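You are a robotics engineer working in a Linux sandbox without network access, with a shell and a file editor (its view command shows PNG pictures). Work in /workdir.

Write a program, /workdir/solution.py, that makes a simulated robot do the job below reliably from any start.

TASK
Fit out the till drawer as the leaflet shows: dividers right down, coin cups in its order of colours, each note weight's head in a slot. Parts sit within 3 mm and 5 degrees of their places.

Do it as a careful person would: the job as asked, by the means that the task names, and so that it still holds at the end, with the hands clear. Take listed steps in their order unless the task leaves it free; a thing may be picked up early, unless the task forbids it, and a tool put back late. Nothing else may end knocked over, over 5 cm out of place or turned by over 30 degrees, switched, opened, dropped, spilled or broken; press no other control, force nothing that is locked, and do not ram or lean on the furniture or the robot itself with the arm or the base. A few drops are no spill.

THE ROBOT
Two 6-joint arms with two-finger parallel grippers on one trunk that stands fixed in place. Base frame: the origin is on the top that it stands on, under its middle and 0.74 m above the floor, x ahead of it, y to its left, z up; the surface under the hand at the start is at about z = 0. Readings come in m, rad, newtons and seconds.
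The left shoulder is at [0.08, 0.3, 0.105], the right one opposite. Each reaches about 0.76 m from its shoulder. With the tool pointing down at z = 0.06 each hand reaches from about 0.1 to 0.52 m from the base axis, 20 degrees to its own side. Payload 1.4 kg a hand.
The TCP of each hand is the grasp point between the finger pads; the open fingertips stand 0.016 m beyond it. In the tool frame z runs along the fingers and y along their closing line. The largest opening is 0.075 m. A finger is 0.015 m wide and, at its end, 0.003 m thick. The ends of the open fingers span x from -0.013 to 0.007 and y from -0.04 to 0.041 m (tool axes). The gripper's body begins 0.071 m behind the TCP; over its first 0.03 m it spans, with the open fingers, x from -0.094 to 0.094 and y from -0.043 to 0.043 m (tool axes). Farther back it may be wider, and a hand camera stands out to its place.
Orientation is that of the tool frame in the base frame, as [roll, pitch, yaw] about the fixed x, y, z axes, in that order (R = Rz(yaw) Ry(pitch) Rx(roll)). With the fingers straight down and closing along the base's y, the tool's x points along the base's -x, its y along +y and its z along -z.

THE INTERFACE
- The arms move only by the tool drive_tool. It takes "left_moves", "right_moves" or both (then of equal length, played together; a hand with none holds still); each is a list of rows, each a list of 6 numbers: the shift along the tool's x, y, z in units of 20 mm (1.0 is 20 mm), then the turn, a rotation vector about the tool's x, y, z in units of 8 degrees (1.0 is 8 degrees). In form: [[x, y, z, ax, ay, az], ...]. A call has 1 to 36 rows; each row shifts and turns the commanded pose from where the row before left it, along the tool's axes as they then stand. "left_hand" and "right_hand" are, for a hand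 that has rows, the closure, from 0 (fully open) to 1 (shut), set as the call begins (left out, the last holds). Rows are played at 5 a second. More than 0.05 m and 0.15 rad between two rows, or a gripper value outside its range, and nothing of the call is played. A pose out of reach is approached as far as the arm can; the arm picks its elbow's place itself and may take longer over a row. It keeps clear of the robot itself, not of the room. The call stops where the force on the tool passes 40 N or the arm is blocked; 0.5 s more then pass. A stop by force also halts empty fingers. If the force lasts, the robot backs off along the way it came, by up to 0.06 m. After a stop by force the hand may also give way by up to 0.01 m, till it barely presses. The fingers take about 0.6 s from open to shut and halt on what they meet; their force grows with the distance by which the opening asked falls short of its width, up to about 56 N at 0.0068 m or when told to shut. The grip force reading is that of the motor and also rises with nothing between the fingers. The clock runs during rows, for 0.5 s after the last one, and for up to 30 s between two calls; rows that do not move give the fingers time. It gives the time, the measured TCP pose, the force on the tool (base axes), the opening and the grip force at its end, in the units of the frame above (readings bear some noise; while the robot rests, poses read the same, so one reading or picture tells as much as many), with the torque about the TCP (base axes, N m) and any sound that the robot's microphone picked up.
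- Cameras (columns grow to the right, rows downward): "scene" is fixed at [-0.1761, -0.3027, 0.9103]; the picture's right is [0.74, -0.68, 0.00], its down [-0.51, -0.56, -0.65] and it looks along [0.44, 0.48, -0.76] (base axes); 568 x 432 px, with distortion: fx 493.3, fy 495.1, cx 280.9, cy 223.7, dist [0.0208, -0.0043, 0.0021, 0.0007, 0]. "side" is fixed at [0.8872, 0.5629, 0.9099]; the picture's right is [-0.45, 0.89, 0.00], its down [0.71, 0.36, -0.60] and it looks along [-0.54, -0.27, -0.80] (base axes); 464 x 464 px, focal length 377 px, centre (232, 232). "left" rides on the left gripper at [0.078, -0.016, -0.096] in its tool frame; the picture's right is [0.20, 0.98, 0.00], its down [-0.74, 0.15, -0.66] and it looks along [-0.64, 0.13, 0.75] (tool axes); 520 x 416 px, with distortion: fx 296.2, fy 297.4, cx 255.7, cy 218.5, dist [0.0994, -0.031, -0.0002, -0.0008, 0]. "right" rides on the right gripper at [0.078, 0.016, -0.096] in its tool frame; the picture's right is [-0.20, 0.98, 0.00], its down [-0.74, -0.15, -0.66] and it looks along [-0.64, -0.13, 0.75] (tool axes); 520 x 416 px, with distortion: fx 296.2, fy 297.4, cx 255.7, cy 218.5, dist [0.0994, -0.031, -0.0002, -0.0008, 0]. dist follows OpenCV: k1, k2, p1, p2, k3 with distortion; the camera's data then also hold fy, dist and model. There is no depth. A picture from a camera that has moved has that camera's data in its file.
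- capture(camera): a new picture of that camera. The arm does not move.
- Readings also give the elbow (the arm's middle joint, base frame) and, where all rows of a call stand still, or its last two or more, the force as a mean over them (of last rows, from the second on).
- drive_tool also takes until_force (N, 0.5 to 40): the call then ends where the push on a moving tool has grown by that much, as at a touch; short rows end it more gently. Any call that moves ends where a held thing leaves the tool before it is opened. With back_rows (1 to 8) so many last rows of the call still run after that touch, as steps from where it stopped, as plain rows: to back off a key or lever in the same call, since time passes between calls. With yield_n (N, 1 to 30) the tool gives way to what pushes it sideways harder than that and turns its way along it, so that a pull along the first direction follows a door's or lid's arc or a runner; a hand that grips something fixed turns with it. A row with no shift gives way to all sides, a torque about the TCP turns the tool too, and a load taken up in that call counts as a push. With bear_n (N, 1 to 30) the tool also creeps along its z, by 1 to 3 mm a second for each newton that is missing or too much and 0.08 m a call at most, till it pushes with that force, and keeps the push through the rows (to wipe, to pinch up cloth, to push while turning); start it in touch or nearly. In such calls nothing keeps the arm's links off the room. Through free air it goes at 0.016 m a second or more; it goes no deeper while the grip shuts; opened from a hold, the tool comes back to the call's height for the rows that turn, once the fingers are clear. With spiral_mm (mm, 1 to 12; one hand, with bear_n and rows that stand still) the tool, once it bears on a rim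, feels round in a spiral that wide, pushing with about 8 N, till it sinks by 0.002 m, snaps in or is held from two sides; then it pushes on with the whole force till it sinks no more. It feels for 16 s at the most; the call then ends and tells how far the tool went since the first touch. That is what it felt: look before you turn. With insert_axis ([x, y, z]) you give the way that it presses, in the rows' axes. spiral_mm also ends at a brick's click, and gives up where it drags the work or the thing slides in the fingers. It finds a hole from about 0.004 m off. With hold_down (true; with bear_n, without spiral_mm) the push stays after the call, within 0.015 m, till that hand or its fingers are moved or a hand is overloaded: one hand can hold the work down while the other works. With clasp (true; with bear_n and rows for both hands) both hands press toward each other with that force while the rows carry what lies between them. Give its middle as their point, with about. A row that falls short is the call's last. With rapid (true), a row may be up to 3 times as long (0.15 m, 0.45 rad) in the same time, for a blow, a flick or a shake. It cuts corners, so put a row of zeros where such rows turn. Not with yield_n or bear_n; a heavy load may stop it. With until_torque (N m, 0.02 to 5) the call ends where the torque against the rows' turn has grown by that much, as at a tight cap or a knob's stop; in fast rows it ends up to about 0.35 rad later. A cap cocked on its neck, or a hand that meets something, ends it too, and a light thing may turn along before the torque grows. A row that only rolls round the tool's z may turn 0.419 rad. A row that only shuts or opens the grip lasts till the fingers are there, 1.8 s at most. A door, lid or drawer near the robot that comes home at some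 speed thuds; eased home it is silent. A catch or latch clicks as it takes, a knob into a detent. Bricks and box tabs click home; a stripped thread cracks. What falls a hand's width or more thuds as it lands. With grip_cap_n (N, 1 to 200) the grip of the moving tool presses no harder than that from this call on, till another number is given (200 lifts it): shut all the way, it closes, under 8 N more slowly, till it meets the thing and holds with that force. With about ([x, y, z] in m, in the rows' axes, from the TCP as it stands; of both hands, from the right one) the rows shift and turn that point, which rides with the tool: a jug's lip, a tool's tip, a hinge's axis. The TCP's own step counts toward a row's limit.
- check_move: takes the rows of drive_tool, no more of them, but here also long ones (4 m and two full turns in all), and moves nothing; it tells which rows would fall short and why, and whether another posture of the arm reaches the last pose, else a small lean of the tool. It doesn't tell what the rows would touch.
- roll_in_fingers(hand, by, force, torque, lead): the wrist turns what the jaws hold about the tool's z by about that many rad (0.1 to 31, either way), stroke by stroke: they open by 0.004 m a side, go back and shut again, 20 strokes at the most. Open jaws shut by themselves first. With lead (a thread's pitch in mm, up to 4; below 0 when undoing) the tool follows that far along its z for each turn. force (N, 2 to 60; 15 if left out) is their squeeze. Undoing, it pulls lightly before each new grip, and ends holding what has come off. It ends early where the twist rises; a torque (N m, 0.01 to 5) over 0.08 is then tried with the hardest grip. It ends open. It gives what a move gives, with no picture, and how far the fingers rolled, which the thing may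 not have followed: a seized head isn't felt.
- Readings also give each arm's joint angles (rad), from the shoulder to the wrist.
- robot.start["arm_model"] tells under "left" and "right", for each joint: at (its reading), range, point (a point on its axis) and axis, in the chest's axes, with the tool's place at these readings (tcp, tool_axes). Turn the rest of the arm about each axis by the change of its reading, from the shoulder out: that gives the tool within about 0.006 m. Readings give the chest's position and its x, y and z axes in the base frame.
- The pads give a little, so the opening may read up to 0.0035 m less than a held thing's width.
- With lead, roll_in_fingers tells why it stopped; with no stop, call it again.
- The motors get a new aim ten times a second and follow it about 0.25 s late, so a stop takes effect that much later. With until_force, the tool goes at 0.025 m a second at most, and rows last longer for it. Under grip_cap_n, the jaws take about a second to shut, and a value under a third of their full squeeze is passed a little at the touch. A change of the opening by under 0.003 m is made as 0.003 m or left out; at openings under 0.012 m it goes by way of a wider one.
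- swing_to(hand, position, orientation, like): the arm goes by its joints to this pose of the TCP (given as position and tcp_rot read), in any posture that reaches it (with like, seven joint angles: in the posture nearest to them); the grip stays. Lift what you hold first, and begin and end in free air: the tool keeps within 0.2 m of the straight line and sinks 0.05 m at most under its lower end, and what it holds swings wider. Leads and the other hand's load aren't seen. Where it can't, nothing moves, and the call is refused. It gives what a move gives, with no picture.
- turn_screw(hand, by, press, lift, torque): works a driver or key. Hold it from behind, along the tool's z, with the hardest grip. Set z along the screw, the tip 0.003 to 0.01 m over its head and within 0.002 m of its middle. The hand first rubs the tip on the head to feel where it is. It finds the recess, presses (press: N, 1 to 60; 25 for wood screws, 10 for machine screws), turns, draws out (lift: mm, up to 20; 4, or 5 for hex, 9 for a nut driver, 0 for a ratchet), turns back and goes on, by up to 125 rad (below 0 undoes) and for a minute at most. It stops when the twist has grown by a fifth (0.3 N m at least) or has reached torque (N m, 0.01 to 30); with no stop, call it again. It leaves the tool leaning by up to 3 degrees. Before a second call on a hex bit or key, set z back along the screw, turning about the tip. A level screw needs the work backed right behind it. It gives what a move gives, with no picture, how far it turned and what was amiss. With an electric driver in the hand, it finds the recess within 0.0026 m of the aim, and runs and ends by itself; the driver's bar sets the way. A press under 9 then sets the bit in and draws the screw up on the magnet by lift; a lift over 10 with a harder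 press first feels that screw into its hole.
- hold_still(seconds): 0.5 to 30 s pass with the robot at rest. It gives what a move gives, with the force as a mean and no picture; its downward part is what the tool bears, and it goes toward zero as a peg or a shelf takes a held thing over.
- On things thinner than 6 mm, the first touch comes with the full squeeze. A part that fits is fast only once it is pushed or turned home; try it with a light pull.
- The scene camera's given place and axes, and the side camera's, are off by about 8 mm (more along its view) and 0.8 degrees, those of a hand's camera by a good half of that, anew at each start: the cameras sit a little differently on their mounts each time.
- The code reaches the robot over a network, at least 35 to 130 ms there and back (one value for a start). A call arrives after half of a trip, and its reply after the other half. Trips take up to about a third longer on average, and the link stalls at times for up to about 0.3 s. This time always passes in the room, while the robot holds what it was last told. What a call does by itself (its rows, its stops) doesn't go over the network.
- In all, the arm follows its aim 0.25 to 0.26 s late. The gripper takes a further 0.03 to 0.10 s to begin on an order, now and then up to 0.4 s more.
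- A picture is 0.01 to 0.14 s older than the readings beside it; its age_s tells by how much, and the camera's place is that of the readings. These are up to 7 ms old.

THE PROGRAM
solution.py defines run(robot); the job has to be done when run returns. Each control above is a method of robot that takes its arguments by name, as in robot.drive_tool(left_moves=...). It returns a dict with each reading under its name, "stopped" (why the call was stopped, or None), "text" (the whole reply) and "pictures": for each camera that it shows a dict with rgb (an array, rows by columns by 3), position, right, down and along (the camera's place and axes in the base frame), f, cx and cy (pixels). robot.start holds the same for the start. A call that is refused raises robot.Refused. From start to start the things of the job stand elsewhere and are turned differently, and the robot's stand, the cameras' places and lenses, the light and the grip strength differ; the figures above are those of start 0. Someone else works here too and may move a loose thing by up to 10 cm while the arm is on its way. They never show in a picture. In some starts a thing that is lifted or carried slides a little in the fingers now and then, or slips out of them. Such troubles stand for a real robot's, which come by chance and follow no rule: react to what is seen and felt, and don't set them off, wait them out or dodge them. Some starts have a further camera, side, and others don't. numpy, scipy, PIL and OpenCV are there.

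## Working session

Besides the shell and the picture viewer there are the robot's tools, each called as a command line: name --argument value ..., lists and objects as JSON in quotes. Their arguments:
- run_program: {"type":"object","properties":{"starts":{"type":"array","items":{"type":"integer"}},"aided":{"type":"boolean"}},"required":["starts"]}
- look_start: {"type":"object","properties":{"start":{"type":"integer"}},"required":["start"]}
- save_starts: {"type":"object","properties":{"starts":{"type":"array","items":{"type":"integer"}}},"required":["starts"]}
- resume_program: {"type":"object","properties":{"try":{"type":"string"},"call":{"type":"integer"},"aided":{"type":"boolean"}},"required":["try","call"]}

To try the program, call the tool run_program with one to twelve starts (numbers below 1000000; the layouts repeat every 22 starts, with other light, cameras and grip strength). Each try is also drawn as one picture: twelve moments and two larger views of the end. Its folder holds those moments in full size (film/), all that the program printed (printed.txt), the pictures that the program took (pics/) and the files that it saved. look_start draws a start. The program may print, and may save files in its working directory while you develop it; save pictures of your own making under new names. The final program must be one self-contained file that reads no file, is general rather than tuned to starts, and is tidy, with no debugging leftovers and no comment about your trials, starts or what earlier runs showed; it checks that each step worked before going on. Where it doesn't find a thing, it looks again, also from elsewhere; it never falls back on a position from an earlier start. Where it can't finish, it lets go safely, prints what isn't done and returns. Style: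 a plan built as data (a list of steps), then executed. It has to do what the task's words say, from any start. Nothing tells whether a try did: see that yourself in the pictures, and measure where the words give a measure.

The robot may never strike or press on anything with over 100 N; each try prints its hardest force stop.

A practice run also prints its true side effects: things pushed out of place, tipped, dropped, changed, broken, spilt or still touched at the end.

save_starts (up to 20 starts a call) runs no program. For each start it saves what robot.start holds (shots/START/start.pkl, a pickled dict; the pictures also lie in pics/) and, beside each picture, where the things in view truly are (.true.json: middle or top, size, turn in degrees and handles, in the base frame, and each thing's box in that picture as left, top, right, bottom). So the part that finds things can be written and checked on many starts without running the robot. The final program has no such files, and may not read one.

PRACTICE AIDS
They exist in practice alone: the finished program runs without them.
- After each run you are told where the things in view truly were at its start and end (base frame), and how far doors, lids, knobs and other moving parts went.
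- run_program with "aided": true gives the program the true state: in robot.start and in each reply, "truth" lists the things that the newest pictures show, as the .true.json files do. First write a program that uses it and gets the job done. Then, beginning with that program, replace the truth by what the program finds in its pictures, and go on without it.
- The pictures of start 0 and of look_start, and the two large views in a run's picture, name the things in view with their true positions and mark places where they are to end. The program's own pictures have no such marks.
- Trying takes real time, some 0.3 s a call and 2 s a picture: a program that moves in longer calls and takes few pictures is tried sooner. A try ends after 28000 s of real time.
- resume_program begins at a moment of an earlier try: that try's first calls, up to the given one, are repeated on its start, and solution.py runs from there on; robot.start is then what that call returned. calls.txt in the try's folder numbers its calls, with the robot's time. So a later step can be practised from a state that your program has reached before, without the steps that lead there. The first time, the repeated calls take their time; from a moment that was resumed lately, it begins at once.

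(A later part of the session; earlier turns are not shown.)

```bash
cd /workdir && cat src/h_eyes* src/i_grips* src/j_scout*
```

```text
# ---------------------------------------------------------------- looking at things

TABLE_TINT = (-0.07, 0.1, -0.65)
Find = namedtuple("Find", "quality pose")


def is_good(found):
    return found.score > 0.4 and found.length > 70 and found.share > 0.3 or found.score > 0.65 and found.length > 300


class Eyes:
    """Takes pictures and brings the room's beliefs into line with them."""

    def __init__(self, robot, room):
        self.robot, self.room = robot, room
        self.cameras = {hand: arm.camera for hand, arm in room.arms.items()}
        for name, picture in robot.start["pictures"].items():
            if name not in HANDS:
                self.cameras[name] = Frame(room.estimate)
                self.cameras[name].put(camera_pose(picture), sigmas_of([10, 10, 20], 1.0))
        self.table_tints = {name: [] for name in self.cameras}

    def take(self, name):
        return self.develop(name, self.robot.capture(camera=name)["pictures"][name])

    def develop(self, name, picture):
        """Makes a view of a picture, balancing its colours on the table, the bluest large thing in sight."""
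        view = View(picture, self.cameras[name])
        points = carry(inverse(view.camera.pose), self.room.random.uniform([0.05, -0.45, 0], [0.55, 0.45, 0], (800, 3)))
        points = points[view.inside(view.project(points)) & (points[:, 2] > 0.05)]
        self.table_tints[name] += list(sample(view.tints, view.project(points[~self.hider(view, None)(points)])))
        tints = np.array(self.table_tints[name] or [TABLE_TINT])
        blueness = tints[:, 1] - tints[:, 0]
        view.tints -= np.median(tints[np.abs(blueness - np.percentile(blueness, 80, method="nearest")) < 0.06], 0)
        return view

    def hider(self, view, part):
        """A test of whether the robot or another thing hides points, given in the camera's frame."""
        back = inverse(view.camera.pose)
        bodies = [self.room.body(arm, load=False) for arm in self.room.arms.values()]
        middles, radii = carry(back, np.vstack([body[0] for body in bodies])), np.tile(BALL_RADII, 2)
        keep = np.linalg.norm(middles, axis=1) > 0.055
        others = [(other.shape, inverse(back @ other.pose)) for other in self.room.parts
                  if other.known and other is not part]

        def hidden(points):
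            eye = np.zeros(3)
            out = behind_balls(eye, points, middles[keep], radii[keep] + MM)
            for shape, into in others:
                middle = carry(inverse(into), shape.middle)
                near = ~out & behind_balls(eye, 10 * points, middle[None], np.array([shape.radius]))
                near |= ~out & (np.linalg.norm(middle) < shape.radius)
                if near.any():
                    out[near] = shape.hides(into[:3, 3], np.maximum(carry(into, points[near]), (-1, -1, shape.floor)))
            return out
        return hidden

    def believe(self, view, part, found):
        """Takes a fit into the filter, less what the guess had added to it."""
        jacobian = part.jacobian(view.camera)
        step = to_twist(inverse(part.seen_from(view.camera)) @ found.pose)
        pull = found.information @ step + np.linalg.solve(part.spread(view.camera) + 1e-12 * np.eye(6), step)
        floor = np.diag(sigmas_of(0.15, 0.15 * MM / part.shape.radius / DEG) ** 2)
        soften = np.linalg.inv(np.eye(6) + found.information @ floor)
        self.room.estimate.absorb(jacobian, soften @ found.information, soften @ pull)

    def measure(self, view, part):
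        return fit(view, part, part.seen_from(view.camera), part.spread(view.camera),
                   self.hider(view, part), self.room.random)

    def track(self, view, parts=None):
        """Measures these things, or else all known ones, each carrier before what it carries.  Gives the fits."""
        fits = {}
        for part in sorted(parts or self.room.parts, key=lambda part: part.parent is not None):
            if part.known:
                fits[part] = self.measure(view, part)
                if is_good(fits[part]):
                    self.believe(view, part, fits[part])
        return fits

    def watch(self, arms, parts):
        """Measures things with these hands' cameras, trying also whether they have shifted.  Gives those seen."""
        estimate, views, trials = self.room.estimate, [self.take(arm.hand) for arm in arms], []
        before = estimate.save()
        for share, handicap in ((0, 0), (1, 0.12), (2.5, 0.2)):
            estimate.restore(before)
            for part in parts:
                part.jog(share)
            for arm in arms:
                arm.tool.strain(2 * share)
            fits = [pair for view in views for pair in self.track(view, parts).items()]
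            merit = sum(found.score * min(1, found.length / 250) for _, found in fits) - handicap
            trials.append((merit, {part for part, found in fits if is_good(found)}, estimate.save()))
            if all(found.score > 0.6 or found.length < 70 for _, found in fits):
                break
        _, seen, best = max(trials, key=lambda trial: trial[0])
        estimate.restore(best)
        return seen

    def try_place(self, view, part, at, pattern):
        """Puts a thing, with what it carries, about here and fits it to the view.  Tells how well it fits."""
        part.put(flat_pose(*at), sigmas_of([300, 300, 0.3], [0.1, 0.1, 4 if part.shape.radius > 0.1 else 8]))
        reach = np.linalg.norm(part.pose[:3, 3] - view.camera.pose[:3, 3])
        self.room.estimate.absorb(part.jacobian(view.camera)[:2], np.eye(2) / (0.015 * reach) ** 2, np.zeros(2))
        part.shift(part.rest)
        fits = []
        for member in self.room.family(part):
            fits.append(self.measure(view, member))
            if fits[-1].length > 70 and fits[-1].score > 0.25:
                self.believe(view, member, fits[-1])
        lengths = [found.length for found in fits]
        if sum(lengths) < 100 or np.mean([found.share for found in fits]) < 0.6:
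            return 0
        score, weakest = np.average([(found.score, found.weakest) for found in fits], 0, lengths)
        at, hidden, painted = part.seen_from(view.camera), self.hider(view, part), []
        for paint, spots in pattern.marks.items():
            spots = carry(inverse(part.rest), spots)
            seen = carry(at, spots[~part.shape.hides(inverse(at)[:3, 3], spots)])
            pixels = view.project(seen[view.inside(view.project(seen)) & ~hidden(seen)])
            painted.append((sample(view.paint(paint), pixels).sum() + 0.5) / (len(pixels) + 1))
        return np.cbrt(score * weakest * min(painted))

    def unexplained(self, view):
        """Marks the pixels that show neither the robot nor a known thing."""
        mask = np.ones(view.image.shape[:2], np.float32)
        back = inverse(view.camera.pose)
        for part in self.room.parts:
            if part.known:
                for box in part.shape.boxes:
                    corners = carry(back @ part.pose, list(itertools.product(*box)))
                    if corners[:, 2].min() > 0.02:
                        cv2.fillConvexPoly(mask, cv2.convexHull(view.project(corners).round().astype(np.int32)), 0)
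        for arm in self.room.arms.values():
            for middle, radius in zip(carry(back, self.room.body(arm, load=False)[0]), BALL_RADII):
                if middle[2] > 1.5 * radius and np.abs(middle[:2]).max() < 1.2 * middle[2]:
                    cv2.circle(mask, view.project(middle).round().astype(int), int(view.focal[0] * radius / middle[2]), 0, -1)
        return cv2.erode(mask, np.ones((5, 5)))

    def search(self, view, part, enough):
        """Seeks a thing anew and takes its best place if that fits well enough.  Gives the fit and the pose."""
        estimate, random = self.room.estimate, self.room.random
        pattern = template([(member.shape, part.rest if member is part else member.local, member.paint)
                            for member in self.room.family(part)], random)
        kept = estimate.save()
        part.forget()
        blank, best = estimate.save(), Find(0, None)
        for place in propose(view, pattern, self.unexplained(view), random):
            quality = self.try_place(view, part, place, pattern)
            if quality > best.quality and self.room.has_space_for(part):
                best = Find(quality, part.pose)
                kept = estimate.save() if quality >= enough else kept
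            estimate.restore(blank)
        estimate.restore(kept)
        return best

    def is_turned_round(self, view, part):
        """Whether the edges that only one of its ends has speak for the thing standing the other way round."""
        poses = [part.seen_from(view.camera) @ turn for turn in (np.eye(4), HALF_TURN)]
        lines = [outline(view, part.shape, at, self.hider(view, part)) for at in poses]
        support = []
        for own, other in (lines, lines[::-1]):
            if min(len(own.pixels), len(other.pixels)) < 8:
                return False
            apart = np.linalg.norm(own.pixels[:, None] - other.pixels, axis=-1).min(1) > 2.5
            offsets, worth = edge_candidates(view, part.paint, own, 2)
            support.append(((worth * np.exp(-0.5 * offsets ** 2)).max(1) - 0.3)[apart].sum())
        return support[1] > max(support[0], 0) + 1.5


# ---------------------------------------------------------------- choosing grips, and places to change them

PAD = 6 * MM                         # the middle of the finger pads lies this far beyond the TCP
RISE = 72 * MM                       # a lift that takes any thing over the drawer's rim
TABLE_HALF = 0.64                    # the table reaches at least this far to each side of the drawer
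HOVER = 32 * MM                      # the open fingers wait this far over their grip, clear of all things
Grip = namedtuple("Grip", "pose spot width opening cost")
Leg = namedtuple("Leg", "cost arm part grip place final")


def grips_on(shape, spots, yaws, width, opening):
    """The grips from above that leave the open fingers clear.  A spot is x, y and z in mm, and a cost."""
    fingers = HAND_BALLS[:, :3] + np.outer(HAND_BALLS[:, 4], [0, opening * MM / 2, 0])
    grips = []
    for (x, y, z, cost), yaw, lean in itertools.product(spots, yaws, range(-48, 49, 8)):
        spot = flat_pose(x * MM, y * MM, yaw * DEG, z * MM)
        grip = spot @ pose(turn=(0, np.pi + lean * DEG, 0)) @ pose((0, 0, -PAD))
        if (shape.distance(carry(grip, fingers)) - HAND_BALLS[:, 3]).min() > 2 * MM:
            grips.append(Grip(grip, spot, width * MM, opening * MM, cost + (lean / 30) ** 2))
    return grips


GRIPS = {
    LONG: grips_on(LONG, [(x, 0, 33, (x / 60) ** 2) for x in (-110, -60, -42, -22, 22, 42, 60, 110)], (0, 180), 6, 24),
    SHORT: grips_on(SHORT, [(x, 0, 33, (x / 50) ** 2) for x in (-90, -75, -15, 0, 15, 30, 50, 75)], (0, 180), 6, 24),
    CUP: grips_on(CUP, [(0, y, z, (y / 20) ** 2 + (z - 29) / 6) for y in range(-15, 16, 5) for z in (29, 35)], (90, 270), 4, 24)
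    + grips_on(CUP, [(x, 0, 24, 1) for x in (-6, 6)], (0, 180), 64, 75),
    WEIGHT: grips_on(WEIGHT, [(0, 0, 32, 0)], range(0, 360, 15), 12, 34),
}


class Planner:
    """Finds the next move that brings a thing to its place: straight there, or by way of the table."""

    CHANGE = 3.0                     # what putting a thing down on the way costs

    def __init__(self, room):
        self.room = room

    def strains(self, arm, places, grips):
        """For each place and grip, a cost that grows as the arm nears its limits on the way up from there."""
        tools = np.asarray(places)[:, None] @ np.array([grip.pose for grip in grips])
        margin = np.min([arm.margin(arm.chain.solve(lifted(tools, height))) for height in (0, RISE)], 0)
        return np.where(margin > 0.05, 0.15 / np.maximum(margin, 0.05), np.inf)

    def is_clear(self, leg, place):
        """Whether the open hand can come down on the thing at this place."""
        tools = np.array([lifted(place @ leg.grip.pose, height) for height in (0, 0.02, 0.045, RISE)])
        return self.room.clearance(leg.arm, leg.arm.chain.solve(tools), leg.grip.opening,
                                   self.room.obstacles([leg.part]), load=False, alone=True).min() > 2.5 * MM

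    def options(self, part, places):
        """The legs that end at one of these places, with any arm and grip that can be used there.

        Each failure with the thing adds chance to the costs, so that the next try goes another way.
        """
        legs, grips = [], GRIPS[part.shape]
        for arm in self.room.arms.values():
            costs = self.strains(arm, places, grips) + [grip.cost for grip in grips]
            costs += self.room.random.uniform(0, min(part.failures, 4), costs.shape)
            legs += [Leg(costs[i, k], arm, part, grips[k], places[i], True) for i, k in np.argwhere(costs < np.inf)]
        return [leg for leg in legs if self.is_clear(leg, leg.place)]

    def free_spots(self, part):
        """Poses on the table that leave room round the thing, and a cost for crowding."""
        middle = self.room.drawer.pose[1, 3]
        spots = np.array([flat_pose(x, middle + y, yaw) for x, y, yaw in itertools.product(
            np.arange(0.08, 0.5, 0.025), np.arange(-TABLE_HALF, TABLE_HALF, 0.025), np.arange(0, 360, 20) * DEG)])
        local, radii = part.balls(np.eye(4))
        middles = local @ np.swapaxes(spots[:, :3, :3], 1, 2) + spots[:, None, :3, 3]
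        gaps = np.min([middles[..., 0] - 0.03, TABLE_HALF - np.abs(middles[..., 1] - middle)]
                      + [np.linalg.norm(middles[..., :2] - arm.chain.base[:2], axis=-1) - 0.11
                         for arm in self.room.arms.values()], (0, 2)) - radii[0]
        for shape, at in self.room.obstacles([part]):
            near = (gaps > 0.01) & (np.linalg.norm(spots[:, :3, 3] - carry(at, shape.middle), axis=1)
                                    < shape.radius + part.shape.radius + 0.1)
            gaps[near] = np.minimum(gaps[near], shape.distance(carry(inverse(at), middles[near])).min(1) - radii[0])
        return spots[gaps > 0.015], 0.03 / np.minimum(gaps[gaps > 0.015], 0.1)

    def resting_place(self, arm):
        """A free spot where the arm can set down what it holds."""
        part = arm.held
        leg = Leg(0, arm, part, part.grip._replace(pose=inverse(part.local)), None, False)
        spots, crowding = self.free_spots(part)
        costs = self.strains(arm, spots, [leg.grip])[:, 0] + crowding
        for i in np.argsort(costs)[:300]:
            if costs[i] < np.inf and self.is_clear(leg, spots[i]):
                return spots[i]
        raise Trouble(f"no place to set down the {part.name}")

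    def cheapest(self, spots, legs):
        """For each spot: the least cost of using one of these legs' grips there, and that leg."""
        legs = sorted(legs, key=lambda leg: leg.cost)[:80]
        costs = np.hstack([self.strains(leg.arm, spots, [leg.grip]) + leg.cost for leg in legs])
        return costs.min(1), [legs[i] for i in costs.argmin(1)]

    def next_leg(self, part, goals):
        """The first leg of the best way to one of the goals, with the cost of the whole way, or None."""
        picks, puts = self.options(part, [part.pose]), self.options(part, goals)
        ways = [put._replace(cost=pick.cost + put.cost - put.grip.cost) for pick in picks for put in puts
                if pick.arm is put.arm and pick.grip is put.grip]
        if picks and puts and all(way.cost > 2 * self.CHANGE for way in ways):
            spots, crowding = self.free_spots(part)
            (first_costs, firsts), (second_costs, seconds) = self.cheapest(spots, picks), self.cheapest(spots, puts)
            costs = first_costs + second_costs + crowding + self.CHANGE
            ways += itertools.islice((
                firsts[i]._replace(cost=costs[i], place=spots[i], final=False) for i in np.argsort(costs)[:300]
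                if costs[i] < np.inf and self.is_clear(firsts[i], spots[i]) and self.is_clear(seconds[i], spots[i])), 1)
        return min(ways, key=lambda way: way.cost, default=None)


# ---------------------------------------------------------------- finding the things

SURE, LIKELY, FAINT = 0.6, 0.48, 0.3                     # qualities of a find


class Scout:
    """Moves the hand cameras about to find things and to check on them."""

    def __init__(self, room, eyes):
        self.room, self.eyes = room, eyes
        self.hints = []

    def missing(self):
        return [part for part in self.room.parts if not part.known and not isinstance(part.parent, Part)]

    def scan(self, name, enough):
        """Takes a picture and seeks all missing things in it.  Doubtful finds are kept as hints."""
        view = self.eyes.take(name)
        self.eyes.track(view)
        failed = set()
        for part in self.missing():
            if part.name not in failed:
                found = self.eyes.search(view, part, enough)
                if not part.known:
                    failed.add(part.name)
                    if found.quality > FAINT:
                        self.hints.append((found, part.name))

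    def sweep(self):
        """Swings each hand camera over its side of the table, then asks the fixed cameras."""
        for arm in self.room.arms.values():
            self.room.park(arm)
        for arm in self.room.arms.values():
            for bearing in BEARINGS:
                self.room.travel(arm, raised(bearing))
                self.scan(arm.hand, SURE)
            self.room.park(arm)
        for name in self.eyes.cameras:
            if name not in HANDS:
                self.scan(name, SURE + 0.06)

    def follow_hints(self):
        hints, self.hints = sorted(self.hints, key=lambda hint: -hint[0].quality)[:12], []
        for found, name in hints:
            part = next((part for part in self.missing() if part.name == name), None)
            if part is not None:
                part.put(found.pose, sigmas_of([15, 15, 1], [0.3, 0.3, 8]))
                if not self.room.has_space_for(part) or not self.inspect(part, anew=True):
                    part.forget()

    def comb(self, wanted):
        """Looks over the table patch by patch, from close by, till the wanted things are found."""
        for x, y in itertools.product((0.6, 0.4, 0.2), (0, 0.25, -0.25, 0.5, -0.5)):
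            if all(part.known for part in wanted):
                return
            patch = np.array(list(itertools.product((x - 0.1, x + 0.1), (y - 0.12, y + 0.12), (0, 0.1))))
            for arm in itertools.islice(self.views_of(patch, (0.3, 0.55)), 1):
                self.scan(arm.hand, SURE)
            self.follow_hints()

    def find(self, wanted):
        """Makes sure that it is known where these things are."""
        for seek in (self.sweep, lambda: self.comb(wanted)) * 2:
            if not all(part.known for part in wanted):
                seek()
                self.follow_hints()
                self.room.surveyed = self.room.leaflet.known
        for part in wanted:
            if not part.known:
                raise Hopeless(f"the {part.name} was not found")

    def views_of(self, points, distances, subject=None):
        """Brings a free hand's camera to one good view of the points after another."""
        arms = sorted(self.room.arms.values(), key=lambda arm: np.linalg.norm(arm.chain.base - points.mean(0)))
        for arm in (arm for arm in arms if arm.held is None):
            self.room.park(self.room.other(arm))
            for posture in self.room.vantages(arm, points, distances, subject)[::12]:
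                try:
                    self.room.travel(arm, posture, 0)
                except Trouble:
                    continue
                yield arm

    def inspect(self, part, anew=False):
        """Looks at a thing from close by and seeks it there if it is not in its place.  Tells whether it is seen."""
        distances = (0.27, 0.55) if part.shape.radius > 0.1 else (0.19, 0.4)
        for arm in itertools.islice(self.views_of(carry(part.pose, part.shape.corners), distances, part), 2):
            view = self.eyes.take(arm.hand)
            if is_good(self.eyes.track(view)[part]) and not anew or self.eyes.search(view, part, LIKELY).quality >= LIKELY:
                if self.eyes.is_turned_round(view, part):
                    part.shift(HALF_TURN)
                    part.loosen(sigmas_of([3, 3, 0], [0, 0, 3]))
                    self.eyes.track(view)
                return True
        return False

    def locate(self, part):
        """Makes sure of where a thing is: by a close look or, failing that, by a new search."""
        if not (part.known and self.inspect(part)):
            part.forget()
            self.find([part])
            self.inspect(part)
        for member in self.room.family(part):
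            member.inspected, member.doubted = True, False

    def read_leaflet(self):
        """The colours of the cups in the leaflet's plan, from left to right."""
        leaflet = self.room.leaflet
        spots = np.array(PLAN_CUPS)[:, None] + [(x * MM, 0, z * MM) for x in (-8, -5, 5, 8) for z in (-5, 0, 5)]
        matches = np.zeros((4, 4))
        for arm in self.views_of(carry(leaflet.pose, leaflet.shape.boxes[1].T), (0.25, 0.5), leaflet):
            view = self.eyes.take(arm.hand)
            seen = is_good(self.eyes.track(view)[leaflet])
            pixels = view.project(carry(leaflet.seen_from(view.camera), spots))
            if seen and view.inside(pixels).all():
                matches += [sample(view.paint(colour), pixels).mean(1) for colour in CUP_COLOURS]
                ranked = sorted((matches[order, range(4)].sum(), order) for order in itertools.permutations(range(4)))
                if ranked[-1][0] > ranked[-2][0] + 0.4:
                    return [CUP_COLOURS[i] for i in ranked[-1][1]]
        raise Trouble("the leaflet could not be read")
```

```bash
cd /workdir && cat src/k_hands* src/l_job*
```

```text
# ---------------------------------------------------------------- the ways into the seats

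# A way has points of the thing to watch, the pose where it hovers, how far the points may be off there, and stages.
# A stage has a path, which should bring the points below a height and within a leeway, in so many tries.
# All is against the seat, in millimetres and degrees.  The soft arm lags far behind a thing that it drags,
# so a path that ends at a stop leads well beyond it.
Way = namedtuple("Way", "probes hover leeway stages")
Stage = namedtuple("Stage", "path pace below tries leeway", defaults=(1, np.inf))
OVER = (RIM - FLOOR) / MM


def spot(x=0.0, y=0.0, z=0.0, about_x=0.0, about_y=0.0):
    return pose(np.multiply((x, y, z), MM), np.multiply((about_x, about_y, 0), DEG))


def divider_way(half, side, last_stages):
    """Leaning, the divider dips one lower edge into its grooves, is drawn against their walls and set upright.

    It goes only a little way in before the next look, for one end left on the rim twists it in the fingers.
    """
    lean = -9 * side
    touch = spot(0, -2.5 * side, OVER - 4.5, lean)
    enter = [spot(0, 18 * side, OVER - 10, lean), spot(0, 4 * side, OVER - 12), spot(z=OVER - 13)]
    return Way([(half, 0, 0), (-half, 0, 0)], lifted(touch, 9.5 * MM), (0.9, 1.5, 2.5),
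               [Stage([touch, *enter], SLOW, OVER - 6), *last_stages])


def long_way(side):
    """The long divider ends well centred, for its notches must meet the short ones."""
    return divider_way(169, side, [Stage([spot(z=3)], EASY, 8, 6, (0.7, np.inf))])


def short_way(side):
    """Half way down, the short divider is drawn to and fro till its notch takes the long one."""
    return divider_way(116, side, [Stage([spot(z=26)], EASY, 32),
                                   Stage([spot(x * side, 0, 17) for x in (0, 16, -16, 0)], SLOW, 21, 4),
                                   Stage([spot(z=0)], EASY, 6, 2)])


def cup_way(side):
    """Tipped, the cup dips one corner into its pocket, is drawn into the pocket's corner and set level."""
    tip = (3.5, 3 * side)
    enter = [spot(-3 * side, 3.5, 44, *tip), spot(8 * side, -8, 44, *tip), spot(3 * side, -3, 40), spot(z=34)]
    return Way(CUP.corners[::2] / MM, spot(-3 * side, 3.5, OVER + 7, *tip), (2, 2, 3),
               [Stage(enter, EASY, 42), Stage([spot(z=1)], EASY, 6, 2)])


WEIGHT_WAY = Way([(0, 52, 0), (0, -10, 0)], spot(z=OVER + 6), (0.9, 0.9, 3),
                 [Stage([spot(z=OVER - 12)], SLOW, OVER - 6), Stage([spot(z=OVER - 26)], EASY, OVER - 19),
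                  Stage([spot(z=2)], EASY, 9, 5, (1.7, 2))])
WAYS = {LONG: [long_way(1), long_way(-1)], SHORT: [short_way(1), short_way(-1)],
        CUP: [cup_way(1), cup_way(-1)], WEIGHT: [WEIGHT_WAY]}


# ---------------------------------------------------------------- taking, fitting in and letting go

class Hands:
    """Works with one hand while the other one's camera watches."""

    def __init__(self, room, eyes, scout):
        self.room, self.eyes, self.scout = room, eyes, scout

    def pick(self, leg):
        arm, part, grip = leg.arm, leg.part, leg.grip
        self.room.park(self.room.other(arm))
        self.room.travel(arm, arm.chain.solve(lifted(part.pose @ grip.pose, RISE)), grip.opening)
        planned = part.pose
        for turn in range(4):
            seen = self.eyes.watch([arm], [part])
            if turn > 0 and not seen or not is_near(planned, part.pose, sigmas_of(15, 10)):
                part.doubted = True
                arm.rise(RISE - HOVER)
                raise Trouble(f"the {part.name} is not where it was")
            above = lifted(part.pose @ grip.pose, HOVER)
            if turn > 0 and np.linalg.norm((above - arm.tool.pose)[:2, 3]) < 2 * MM:
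                break
            arm.settle(above)
        arm.glide([lifted(arm.tool.pose, (part.pose @ grip.pose - arm.tool.pose)[2, 3])], EASY)
        arm.set_fingers(0)
        if abs(arm.opening + 1 * MM - grip.width) > 2.5 * MM:
            part.doubted = True
            self.withdraw(arm, grip.opening)
            raise Trouble(f"the fingers did not get the {part.name}")
        spin = 30 if len(part.shape.posts) else 0.3
        part.attach(arm.tool)
        part.loosen(sigmas_of([1, 6, 1], [4, 1, 5]), grip.spot)
        part.expect(inverse(grip.pose), sigmas_of([50, 0.2, 50], [0.3, 30, spin]), grip.spot)
        arm.held, part.grip = part, grip
        arm.glide([lifted(arm.tool.pose, height) for height in (20 * MM, RISE)], BRISK)

    def withdraw(self, arm, opening):
        arm.relax()
        arm.set_fingers(opening)
        arm.rise(RISE - 10 * MM)

    def let_go(self, arm, parent, floor):
        """Opens the fingers and rises.  The thing is then taken to stand on this floor of the parent."""
        part, grip = arm.held, arm.held.grip
        part.attach(parent)
        part.loosen(sigmas_of([1, 1, 5], [3, 3, 1]))
        part.expect(flat_pose(*part.local[:2, 3], yaw_of(part.local), floor), sigmas_of([50, 50, 1], [1, 1, 30]))
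        arm.held = part.grip = None
        self.withdraw(arm, min(grip.width + 14 * MM, FULL_OPENING))
        part.doubted = part not in self.eyes.watch([arm, self.room.other(arm)], [self.room.drawer, part])

    def tool_for(self, arm, place):
        return place @ inverse(arm.held.local)

    def bring(self, arm, place):
        """Carries the held thing over a place, and brings the other hand's camera to see it there."""
        watcher, part = self.room.other(arm), arm.held
        self.room.travel(arm, arm.chain.solve(self.tool_for(arm, lifted(place, RISE + 5 * MM))))
        down = arm.chain.solve(self.tool_for(arm, place))
        avoid = [np.concatenate(both) for both in zip(self.room.body(arm), self.room.body(arm, down))]
        points = carry(lifted(place, OVER * MM), part.balls(np.eye(4))[0])
        for posture in self.room.vantages(watcher, points, (0.2, 0.55), None, avoid)[::10]:
            try:
                self.room.travel(watcher, posture)
                break
            except Trouble:
                continue

    def check(self, arm):
        """Measures the drawer and the held thing.  Gives those that were seen."""
        arm.held.jog(0.15)
        arm.tool.strain()
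        self.room.drawer.jog(0.15)
        return self.eyes.watch([arm, self.room.other(arm)], [self.room.drawer, arm.held])

    def misses(self, arm, seat, way, wanted=np.eye(4)):
        """How far the held thing's points are from where they would be at the wanted pose, in millimetres."""
        place = inverse(seat) @ arm.held.seen_from(self.room.drawer)
        return carry(place - wanted, np.multiply(way.probes, MM)) / MM

    def ease(self, arm, seat, way):
        """How far the arm stays from its limits on this way; below zero if the hand would touch something."""
        places = np.array([lifted(way.hover, 18 * MM), way.hover, *way.stages[0].path, spot(z=20), spot()])
        postures = arm.chain.solve(self.tool_for(arm, self.room.drawer.pose @ seat @ places))
        margin = arm.margin(postures).min()
        if margin > 0 and self.room.clearance(arm, postures[-2:], load=False, alone=True).min() < 0:
            return -1
        return margin

    def hover(self, arm, seat, way):
        arm.take_command()
        for _ in range(5):
            arm.settle(self.tool_for(arm, self.room.drawer.pose @ seat @ way.hover))
            self.check(arm)
            if (np.abs(self.misses(arm, seat, way, way.hover)) < way.leeway).all():
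                return

    def go_through(self, arm, seat, way):
        """Plays the stages.  Tells whether all of them worked."""
        for stage in way.stages:
            for _ in range(stage.tries):
                arm.glide(self.tool_for(arm, self.room.drawer.pose @ seat @ stage.path), stage.pace)
                self.check(arm)
                misses = self.misses(arm, seat, way)
                worked = misses[:, 2].max() < stage.below
                if worked and (np.abs(misses[:, :2]) < stage.leeway).all() or np.ptp(misses[:, 2]) > 12:
                    break
            if not worked:
                return False
        return True

    def insert(self, arm, seat):
        part, drawer = arm.held, self.room.drawer
        for _ in range(3):
            planned = drawer.pose
            self.bring(arm, planned @ seat)
            if drawer not in self.check(arm):
                self.scout.locate(drawer)
            elif is_near(planned, drawer.pose, sigmas_of(15, 5)):
                break
        else:
            raise Trouble("the drawer is not seen")
        for turn in range(8):
            ways = [way for way in WAYS[part.shape] if self.ease(arm, seat, way) > 0.02]
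            if not ways:
                raise Trouble(f"the {part.name} cannot be fitted with this grip")
            way = sorted(ways, key=lambda way: -self.ease(arm, seat, way))[turn % len(ways)]
            self.hover(arm, seat, way)
            if self.go_through(arm, seat, way):
                return self.let_go(arm, drawer, FLOOR)
            arm.rise((OVER + 12 - self.misses(arm, seat, way)[:, 2].min()) * MM)
            self.check(arm)
        raise Trouble(f"the {part.name} did not go in")

    def set_down(self, arm, place):
        self.bring(arm, place)
        self.check(arm)
        for height in (10 * MM, 5 * MM):
            arm.settle(self.tool_for(arm, lifted(place, height)))
            self.check(arm)
        arm.glide([lifted(arm.tool.pose, -2 * MM - arm.held.pose[2, 3])], SLOW)
        self.check(arm)
        self.let_go(arm, None, 0)

    def lower_and_leave(self, arm):
        """Lowers the held thing onto whatever is under it, and lets it go there."""
        part = arm.held
        height = carry(part.pose, part.shape.corners)[:, 2].min()
        arm.glide([lifted(arm.tool.pose, -height)], EASY, until_force=8)
        arm.held = None
        self.withdraw(arm, part.grip.opening)


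# ---------------------------------------------------------------- the job

Step = namedtuple("Step", "title places")            # places: for each thing of the step, the seats that it may take

# How far off a seated thing may seem.  Walls keep all but the long divider and the weights within a millimetre.
TOLERANCES = {LONG: sigmas_of([1.3, 3, 3], 3), SHORT: sigmas_of([3.5, 3, 3], 3),
              CUP: sigmas_of([3.5, 3.5, 3], 4), WEIGHT: sigmas_of([2.3, 3, 3], 3.5)}


def make_plan(room, colours):
    """The leaflet's steps, in its order."""
    return [Step("the long divider", {room.dividers[0]: [LONG_SEAT]}),
            Step("the short dividers", {divider: SHORT_SEATS for divider in room.dividers[1:]}),
            Step("the coin cups", {room.cups[colour]: [seat] for colour, seat in zip(colours, CUP_SEATS)}),
            Step("the note weights", {weight: WEIGHT_SEATS for weight in room.weights})]


def ways_round(part, seat):
    """The poses in which a thing fills its seat: some are the same from both ends."""
    return [seat, seat @ HALF_TURN] if part.shape in (LONG, CUP) else [seat]


class Fitter:
    """Carries out the steps, checks each one and recovers from what goes wrong."""

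    def __init__(self, robot):
        self.room = Room(robot)
        self.eyes = Eyes(robot, self.room)
        self.scout = Scout(self.room, self.eyes)
        self.hands = Hands(self.room, self.eyes, self.scout)
        self.planner = Planner(self.room)

    def sits_in(self, part, seat):
        if not part.known or part.parent is not self.room.drawer:
            return False
        tolerance = TOLERANCES[part.shape]
        return any(is_near(place, part.local, tolerance) for place in ways_round(part, seat))

    def open_places(self, step):
        """The things of the step that are not yet in place, each with the seats that are still free."""
        return {part: [seat for seat in seats if not any(self.sits_in(other, seat) for other in step.places)]
                for part, seats in step.places.items() if not any(self.sits_in(part, seat) for seat in seats)}

    def advance(self, places):
        """Makes the easiest move that brings one of these things nearer to its seat."""
        drawer = self.room.drawer
        legs = [self.planner.next_leg(part, [drawer.pose @ place for seat in seats for place in ways_round(part, seat)])
                for part, seats in places.items()]
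        if not any(legs):
            for part in places:
                part.doubted = True
            raise Trouble("no hand can make the next move")
        leg = min(filter(None, legs), key=lambda leg: leg.cost)
        if not leg.part.inspected:
            return self.scout.locate(leg.part)
        seat = inverse(drawer.pose) @ leg.place
        try:
            self.hands.pick(leg)
            if leg.final:
                self.hands.insert(leg.arm, seat)
            else:
                self.hands.set_down(leg.arm, leg.place)
        except Trouble:
            leg.part.failures += 1
            raise

    def put_away(self):
        """Sets down on the table whatever a hand still holds."""
        for arm in self.room.arms.values():
            if arm.held is not None:
                self.room.park(self.room.other(arm))
                self.hands.set_down(arm, self.planner.resting_place(arm))

    def clear_doubts(self):
        for part in self.room.parts:
            if part.doubted and part.parent is self.room.rack:
                self.scout.locate(self.room.rack)
            if part.doubted:
                self.scout.locate(part)

    def prepare(self):
        """Finds all things and reads the leaflet.  Gives the plan."""
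        self.scout.find(self.room.parts)
        plan = make_plan(self.room, self.scout.read_leaflet())
        for part in (self.room.drawer, self.room.rack):
            self.scout.locate(part)
        return plan

    def carry_out(self, step):
        for _ in range(8 * len(step.places)):
            self.put_away()
            self.clear_doubts()
            if not self.open_places(step):
                return
            self.advance(self.open_places(step))
        raise Hopeless("the things did not stay in their places")

    def finish(self):
        """Leaves both hands empty and raised, whatever has happened."""
        with contextlib.suppress(Trouble):
            self.put_away()
        for arm in self.room.arms.values():
            with contextlib.suppress(Trouble):
                if arm.held is not None:
                    self.hands.lower_and_leave(arm)
            with contextlib.suppress(Trouble):
                self.room.park(arm)


def persist(title, action, *arguments):
    """Does something, and begins again where it goes wrong."""
    for _ in range(8):
        try:
            return action(*arguments)
        except Hopeless:
            raise
        except Trouble as trouble:
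            print(f"{title}: {trouble}; trying again")
    raise Hopeless("too many tries failed")


def run(robot):
    fitter = Fitter(robot)
    left = ["all of it"]
    try:
        plan = persist("looking round", fitter.prepare)
        for index, step in enumerate(plan):
            left = [step.title for step in plan[index:]]
            persist(step.title, fitter.carry_out, step)
        print("The drawer is fitted out.")
    except Hopeless as trouble:
        print(f"Not done: {', '.join(left)} ({trouble}).")
    fitter.finish()
```

```bash
cd /workdir && cat dev/ed.py dev/rec.py dev/inst.py dev/sur.py dev/rp.py; ls runs | tail -n 15; du -sh runs
```

```text
def sub(f,a,b):
    f='/workdir/'+f; s=open(f).read(); assert s.count(a)==1,(f,s.count(a),a); open(f,'w').write(s.replace(a,b))
def cut(f,a,b,new):
    """replace from the start of a up to the start of b (b None: to the end)"""
    f='/workdir/'+f; s=open(f).read(); i=s.index(a); j=s.index(b,i+1) if b else len(s); open(f,'w').write(s[:i]+new+s[j:])


# ---- dev: recorder and truth helpers
import pickle
class Rec:
    def __init__(s,robot): s.robot=robot; s.start=robot.start; s.Refused=robot.Refused; s.log=[]; s.truth=robot.start.get('truth'); s.tag=''
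    def __getattr__(s,name):
        f=getattr(s.robot,name)
        def call(**k):
            r=f(**k); e={a:b for a,b in r.items() if a!='pictures'}
            e['pictures']={c:{**p,'rgb':cv2.imencode('.png',p['rgb'],[cv2.IMWRITE_PNG_COMPRESSION,1])[1]} for c,p in r.get('pictures',{}).items()}
            s.log.append(dict(call=name,args=k,reply=e,tag=s.tag))
            if r.get('truth'): s.truth=r['truth']
            return r
        return call
    def save(s): pickle.dump((s.start,s.log),open('log.pkl','wb'))
def true_pose(t):
    T=flat_pose(*t['centre'][:2],t['yaw']*DEG,t['foot_top_z'][0])
    return T@flat_pose(0,0.013) if t['name']=='till drawer' else T
SHAPES={'till drawer':DRAWER,'divider rack':RACK,'long divider':LONG,'short divider':SHORT,'coin cup':CUP,'note weight':WEIGHT,'till drawer leaflet':Shape([(-210,210,-97,97,0,265)],spacing=50)}
def truth_for(room,things):
    """true poses for each part (lists of alternatives)"""
    out={}
    for p in room.parts:
        nm={'drawer':'till drawer','rack':'divider rack','leaflet':'till drawer leaflet'}.get(p.name,'coin cup' if 'cup' in p.name else p.name)
        out[p]=[true_pose(t)@(flat_pose(0,-0.097)@LEAFLET_LEAN if p.name=='leaflet' else np.eye(4)) for t in things if t['name']==nm]
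    return out
def off_by(p,T,Ts):
    best=None
    for U in Ts:
        for F in [U]+([U@flat_pose(0,0,np.pi)] if 'cup' in p.name or 'long' in p.name else []):
            d=to_twist(inverse(F)@T); d=np.r_[d[:3]*1e3,d[3:]/DEG]
            if best is None or np.abs(d[:3]).sum()+np.abs(d[3:]).sum()*0.2<np.abs(best[:3]).sum()+np.abs(best[3:]).sum()*0.2: best=d
    return best
_dbg=[]
def dbg(*a,**k):
    if not _dbg: _dbg.append(open('dbg.txt','w'))
    print(*a,file=_dbg[0],flush=True,**k)

import time
def f1(x): return '['+' '.join(f'{v:.1f}' for v in np.ravel(x))+']'
def tw(T): d=to_twist(T); return f1(d[:3]*1e3)+f1(d[3:]/DEG)
def things_of(R):
    seen={}
    for r in [R.start]+[e['reply'] for e in R.log]:
        for x in r.get('truth') or []: seen[(x['name'],*np.round(x['centre'],2))]=x
    return list(seen.values())
def true_z(R,room,part):
    """true foot/top, and the estimate's error against the truth, in the drawer's frame"""
    for e in R.log[::-1][:3]:
        T=e['reply'].get('truth') or []
        ts=[t for t in T if t['name']==part.name or 'cup' in part.name and t['name']=='coin cup']
        ds=[t for t in T if t['name']=='till drawer']
        if ts:
            t=min(ts,key=lambda t:np.linalg.norm(t['centre']-part.middle))
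            if np.linalg.norm(t['centre']-part.middle)<0.04:
                out=f"{t['foot_top_z'][0]*1e3-8:.0f}/{(t['foot_top_z'][1]-part.shape.bounds[2,1])*1e3-8:.0f}"
                if ds:
                    rel=part.seen_from(room.drawer); z=carry(rel,part.shape.corners)[:,2]
                    er=np.r_[(carry(rel,part.shape.middle)-carry(inverse(true_pose(ds[0])),t['centre']))[:2],z.min()-t['foot_top_z'][0],z.max()-t['foot_top_z'][1]]*1e3
                    out+=' E'+','.join(f'{v:.0f}' for v in er).replace('-0','0')
                return out
    return '?'
def wrapm(obj,name,before=None,after=None):
    f=getattr(obj,name)
    def g(*a,**k):
        if before: before(*a,**k)
        r=f(*a,**k)
        if after: after(r,*a,**k)
        return r
    setattr(obj,name,g)
def instrument(R,F):
    room,eyes,scout,hands=F.room,F.eyes,F.scout,F.hands; t0=time.time()
    S={'seat':None,'fits':[]}
    wrapm(eyes,'track',after=lambda r,v,*a: S['fits'].append(' '.join(f"{p.name[0]}{f.score*100:.0f}" for p,f in r.items() if p is room.drawer or p is S.get('part'))))
    def wa(r,arms,parts):
        n=len(arms); f=S['fits']; S['fits']=[' '.join(f[:n])+(' | '+' '.join(f[-n:]) if len(f)>n else '')]
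    wrapm(eyes,'watch',lambda *a: S['fits'].clear(),wa)
    def pk(leg): S['part']=leg.part; dbg(f"#{len(R.log)} PICK {leg.part.name} {leg.arm.hand} cost {leg.cost:.1f} final {leg.final} spot {f1(leg.grip.spot[:3,3]*1e3)} lean {np.arcsin((inverse(leg.grip.spot)@leg.grip.pose)[2,0])/DEG:.0f} t={time.time()-t0:.0f}")
    for a in room.arms.values():
        def sf(o,a=a,**k):
            if o==0 and S.get('leg'): S['at']=tw(inverse(S['leg'].part.pose@S['leg'].grip.pose)@a.tool.pose)
        wrapm(a,'set_fingers',sf,lambda r,o,a=a,**k: o==0 and dbg('   at grip',S['at'],*S['fits'][-2:],f'opening {a.opening*1e3:.1f}'))
        wrapm(a,'settle',lambda T,a=a: S.update(what='hov'))
        wrapm(a,'glide',lambda P,*x,**k: S.update(what=f'go{len(P)}'))
        wrapm(a,'rise',after=lambda *x: S.update(what='up'))
        wrapm(a,'send',after=lambda r,*x,**k: r or dbg(f"#{len(R.log)} STOP",R.log[-1]['reply']['stopped'],R.log[-1]['reply']['text'][:160].replace('\n',' ')))
    wrapm(hands,'pick',lambda leg:(pk(leg),S.update(leg=leg,seat=None)))
    wrapm(hands,'insert',lambda arm,seat:(S.update(seat=seat),S.pop('way',0)))
    wrapm(hands,'set_down',lambda arm,place:(S.update(seat=None),dbg('   set down at',tw(place))))
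    wrapm(hands,'hover',lambda arm,seat,way: S.update(way=way))
    wrapm(scout,'locate',lambda p: dbg(f"#{len(R.log)} locate",p.name,end=' '),lambda r,p: dbg(f"-> #{len(R.log)}",tw(p.pose) if p.known else None))
    wrapm(hands,'let_go',after=lambda r,arm,parent,fl: dbg(f"#{len(R.log)} LEFT",tw(S['part'].local if S['seat'] is None else inverse(S['seat'])@S['part'].local),'T'+true_z(R,room,S['part']),*S['fits'][-2:]))
    def chk(r,arm,*a):
        if S['seat'] is None or 'way' not in S: dbg(f"#{len(R.log)}",tw(arm.held.pose),*S['fits'][-2:]); return
        way=S['way']; what=S.pop('what',''); d=hands.misses(arm,S['seat'],way,way.hover if what=='hov' else np.eye(4))
        T=inverse(S['seat'])@arm.held.seen_from(room.drawer); g=arm.held.grip
        Fo=[e['reply'] for e in R.log if e['call']=='drive_tool'][-1][arm.hand+'_ft_force']; h=to_twist(inverse(g.spot)@inverse(g.pose@arm.held.local)@g.spot)/sigmas_of(1,1)
        dbg(f"#{len(R.log)} {what}",f1(d[0])+f1(d[-1]),f'r{to_twist(T)[3]/DEG:.0f} h'+','.join(f'{v:.0f}' for v in h[[0,2,4,5]]),f'F{Fo[2]:.0f}','T'+true_z(R,room,arm.held),*S['fits'][-2:])
    wrapm(hands,'check',after=chk)
    return S
_run=run; _Fitter=Fitter; _print=print
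def run(robot):
    global Fitter,print
    R=Rec(robot)
    def Fitter(r): F=_Fitter(r); instrument(R,F); return F
    def print(*a,**k):
        if 'file' not in k: dbg(f"#{len(R.log)} >>",*a)
        _print(*a,**k)
    try: _run(R)
    finally: R.start['all']=things_of(R); R.save()
"""sur.py RUN upto names: replay the survey, listing fits and searches of these parts; overlays of views given in V="""
import sys; sys.path.insert(0,'/workdir/dev')
from rp import *
run=sys.argv[1]; sol=load_sol(run); R=Replay(run,int(sys.argv[2])); os.chdir('/tmp'); names=sys.argv[3:]; V=[int(v) for v in os.environ.get('V','').split()]; ims={}
seen={}
for r in [R.start]+[e['reply'] for e in R.log[:60]]:
    for x in r.get('truth') or []: seen.setdefault((x['name'],*np.round(x['centre'],2)),x)
things=list(seen.values())
def err(room,p):
    d=sol.off_by(p,p.pose,sol.truth_for(room,things)[p]); return '?' if d is None else '(%.0f %.0f %.0f)'%(d[0],d[1],d[5])
tr=sol.Eyes.track; se=sol.Eyes.search; tp=sol.Eyes.try_place; C=[]
def want(p): return any(p.name.startswith(n) for n in names)
def track(s,v,*a):
    r=tr(s,v,*a); cam=[k for k,c in s.cameras.items() if c is v.camera][0]
    t=' '.join(f"{p.name[:4]} s{f.score*100:.0f} L{f.length} sh{f.share*100:.0f} w{f.weakest*100:.0f} {err(s.room,p)}" for p,f in r.items() if want(p) and f.length)
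    if t: print(R.i-1,cam[0],t)
    if R.i-1 in V: ims[R.i-1]=label(draw(s,v,sc=1.3),R.i-1)
    return r
def try_place(s,v,p,*a):
    q=tp(s,v,p,*a)
    if want(p) and q>0: C.append(f"{q*100:.0f}{err(s.room,p)}")
    return q
def search(s,v,p,e):
    C.clear(); r=se(s,v,p,e)
    if C: print(R.i-1,[k for k,c in s.cameras.items() if c is v.camera][0][0],'search',p.name,*C,'TAKEN' if r.quality>=e else '')
    if R.i-1 in V: ims[R.i-1]=label(draw(s,v,sc=1.3),R.i-1)
    return r
sol.Eyes.track=track; sol.Eyes.search=search; sol.Eyes.try_place=try_place
try: sol.run(R)
except End: pass
if ims: tile(ims.values(),2,os.environ.get('OUT','/workdir/dev/m.png'))
"""replay a run with the run's own solution and keep drawn views: rp.py RUN idx..."""
import sys; sys.path.insert(0,'/workdir/dev')
from tools import *
import importlib.util,os
def load_sol(run):
    d=glob.glob(f'/workdir/runs/{run}*')[0]
    spec=importlib.util.spec_from_file_location('sol',d+'/solution.py'); m=importlib.util.module_from_spec(spec); sys.modules['sol']=m; spec.loader.exec_module(m); return m
if __name__=='__main__':
    run=sys.argv[1]; idx=[int(a) for a in sys.argv[2:]]
    sol=load_sol(run); R=Replay(run,max(idx)+1); os.chdir('/tmp'); ims=[]
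    tr=sol.Eyes.track
    def track(self,view,*a):
        r=tr(self,view,*a)
        if R.i-1 in idx: ims.append(label(draw(self,view,sc=float(os.environ.get("SC",1.2))),R.i-1))
        return r
    sol.Eyes.track=track
    try: sol.run(R)
    except End: pass
    tile(ims,2)
024_start4
024_start5
024_start6
025_start1
025_start11
025_start12
025_start13
025_start14
025_start15
025_start16
025_start5
025_start6
025_start7
025_start8
025_start9
5.0G	runs
```

```bash
cd /workdir && cat dev/tools.py | head -80; df -h /workdir | tail -n 1; (python dev/sur.py 025_start8 70 rack long short | cut -c1-260) 2>&1 | head -60
```

```text
import sys, pickle, glob, json, time
sys.path.insert(0,'/workdir/dev')
import numpy as np, cv2
np.set_printoptions(precision=3,suppress=True,linewidth=180)
def tile(ims,cols,out='/workdir/dev/m.png'):
    ims=list(ims); H=max(i.shape[0] for i in ims); W=max(i.shape[1] for i in ims)
    ims=[np.pad(i,((0,H-i.shape[0]),(0,W-i.shape[1]),(0,0))) for i in ims]
    while len(ims)%cols: ims.append(np.zeros_like(ims[0]))
    cv2.imwrite(out,np.vstack([np.hstack(ims[i:i+cols]) for i in range(0,len(ims),cols)]))
def start(s): return pickle.load(open(f'/workdir/shots/{s}/start.pkl','rb'))
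def truth(s):
    out={}
    for f in glob.glob(f'/workdir/shots/{s}/pics/*.true.json'):
        for t in json.load(open(f))['things']: out[(t['name'],*t['centre'])]=t
    return list(out.values())
def load(run):
    st,log=pickle.load(open(glob.glob(f'/workdir/runs/{run}*/log.pkl')[0],'rb'))
    for e in log:
        for p in e['reply']['pictures'].values(): p['rgb']=cv2.imdecode(p['rgb'],1)
    return st,log
def pics(log): return [(i,c,p) for i,e in enumerate(log) for c,p in e['reply']['pictures'].items()]
def label(im,t,sc=1):
    im=cv2.resize(im,None,fx=sc,fy=sc,interpolation=cv2.INTER_AREA if sc<1 else cv2.INTER_CUBIC) if sc!=1 else im.copy()
    cv2.putText(im,str(t),(3,14),0,0.5,(0,255,255),1); return im
def draw(eyes,view,parts=None,sc=1.0,crop=None):
    import sol
    im=cv2.resize((view.image[:,:,::-1]*255).astype(np.uint8),None,fx=sc,fy=sc,interpolation=cv2.INTER_CUBIC)
    for p in parts or eyes.room.parts:
        if not p.known: continue
        L=sol.outline(view,p.shape,p.seen_from(view.camera),eyes.hider(view,p))
        for q,w in zip(L.pixels,L.inward): cv2.circle(im,tuple(np.round(((q+.5)*sc-.5)*8).astype(int)),5,(0,255,0) if w else (255,0,255),-1,cv2.LINE_AA,3)
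    if crop: x,y,w,h=[int(c*sc) for c in crop]; im=im[y:y+h,x:x+w]
    return im
RUNS=['010_start46']+[f'011_start{s}' for s in (66,47,48,53,54,58,60,62,64,65)]
class End(BaseException): pass
class Replay:
    """feeds a recorded run's replies back"""
    class Refused(Exception): pass
    def __init__(s,run,upto=None): s.start,s.log=load(run); s.i=0; s.upto=upto or len(s.log)
    def __getattr__(s,name):
        def call(**k):
            if s.i>=s.upto: raise End
            e=s.log[s.i]; s.i+=1
            if e['call']!=name: print('diverged at',s.i,name,e['call']); raise End
            if e['reply'].get('refused'): raise s.Refused(e['reply']['refused'])
            return e['reply']
        return call
/dev/vda        252G  6.6G   75G   9% /
6 l search rack 17(310 17 -108) 16(330 46 79) 16(333 54 -101) 16(298 60 -105) 17(336 -5 -97) 
9 l search rack 39(52 7 178) 39(51 6 -1) 41(52 10 -2) 62(4 9 -2) TAKEN
12 l rack s73 L993 sh58 w66 (7 -1 -3) long s72 L822 sh86 w46 (2 -6 -3) shor s77 L528 sh80 w29 (-0 -7 -3) shor s82 L570 sh81 w49 (-3 -6 -3) shor s88 L510 sh66 w39 (-5 -6 -3)
15 l rack s75 L756 sh36 w68 (8 -2 -3) long s83 L825 sh73 w53 (2 -7 -3) shor s90 L387 sh47 w20 (-1 -8 -3) shor s66 L33 sh4 w8 (-3 -7 -3)
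18 l rack s97 L207 sh9 w0 (8 -2 -3)
29 r rack s44 L816 sh50 w22 (7 -0 -3) shor s50 L132 sh22 w0 (1 -7 -3) shor s64 L444 sh82 w12 (-1 -6 -3) shor s68 L405 sh81 w13 (-4 -6 -2)
50 s rack s55 L84 sh15 w7 (7 7 -1) shor s34 L75 sh36 w5 (7 -6 -1) shor s60 L87 sh41 w24 (6 -6 -1)
51 s rack s78 L396 sh48 w7 (5 7 -1) long s44 L399 sh85 w17 (8 -4 -1) shor s44 L237 sh79 w10 (7 -5 -1) shor s47 L225 sh76 w16 (7 -4 -1) shor s43 L207 sh70 w15 (6 -4 -1)
62 l rack s67 L1149 sh58 w39 (5 8 -1) long s67 L654 sh51 w20 (9 -5 -1) shor s66 L498 sh65 w4 (9 -5 -1) shor s77 L570 sh76 w4 (8 -5 -1) shor s68 L585 sh77 w1 (7 -5 -1)
62 l rack s70 L1158 sh58 w46 (5 1 179) long s59 L693 sh57 w6 (0 155 -1) shor s74 L618 sh78 w18 (1 -4 179) shor s72 L549 sh67 w31 (1 -5 179) shor s78 L567 sh66 w7 (2 45 179)
65 l long s67 L720 sh50 w0 (0 154 -1)
67 l long s48 L594 sh43 w2 (0 154 -1)
67 l long s48 L594 sh44 w2 (1 154 -1)
67 l long s50 L594 sh44 w4 (0 152 -1)
```

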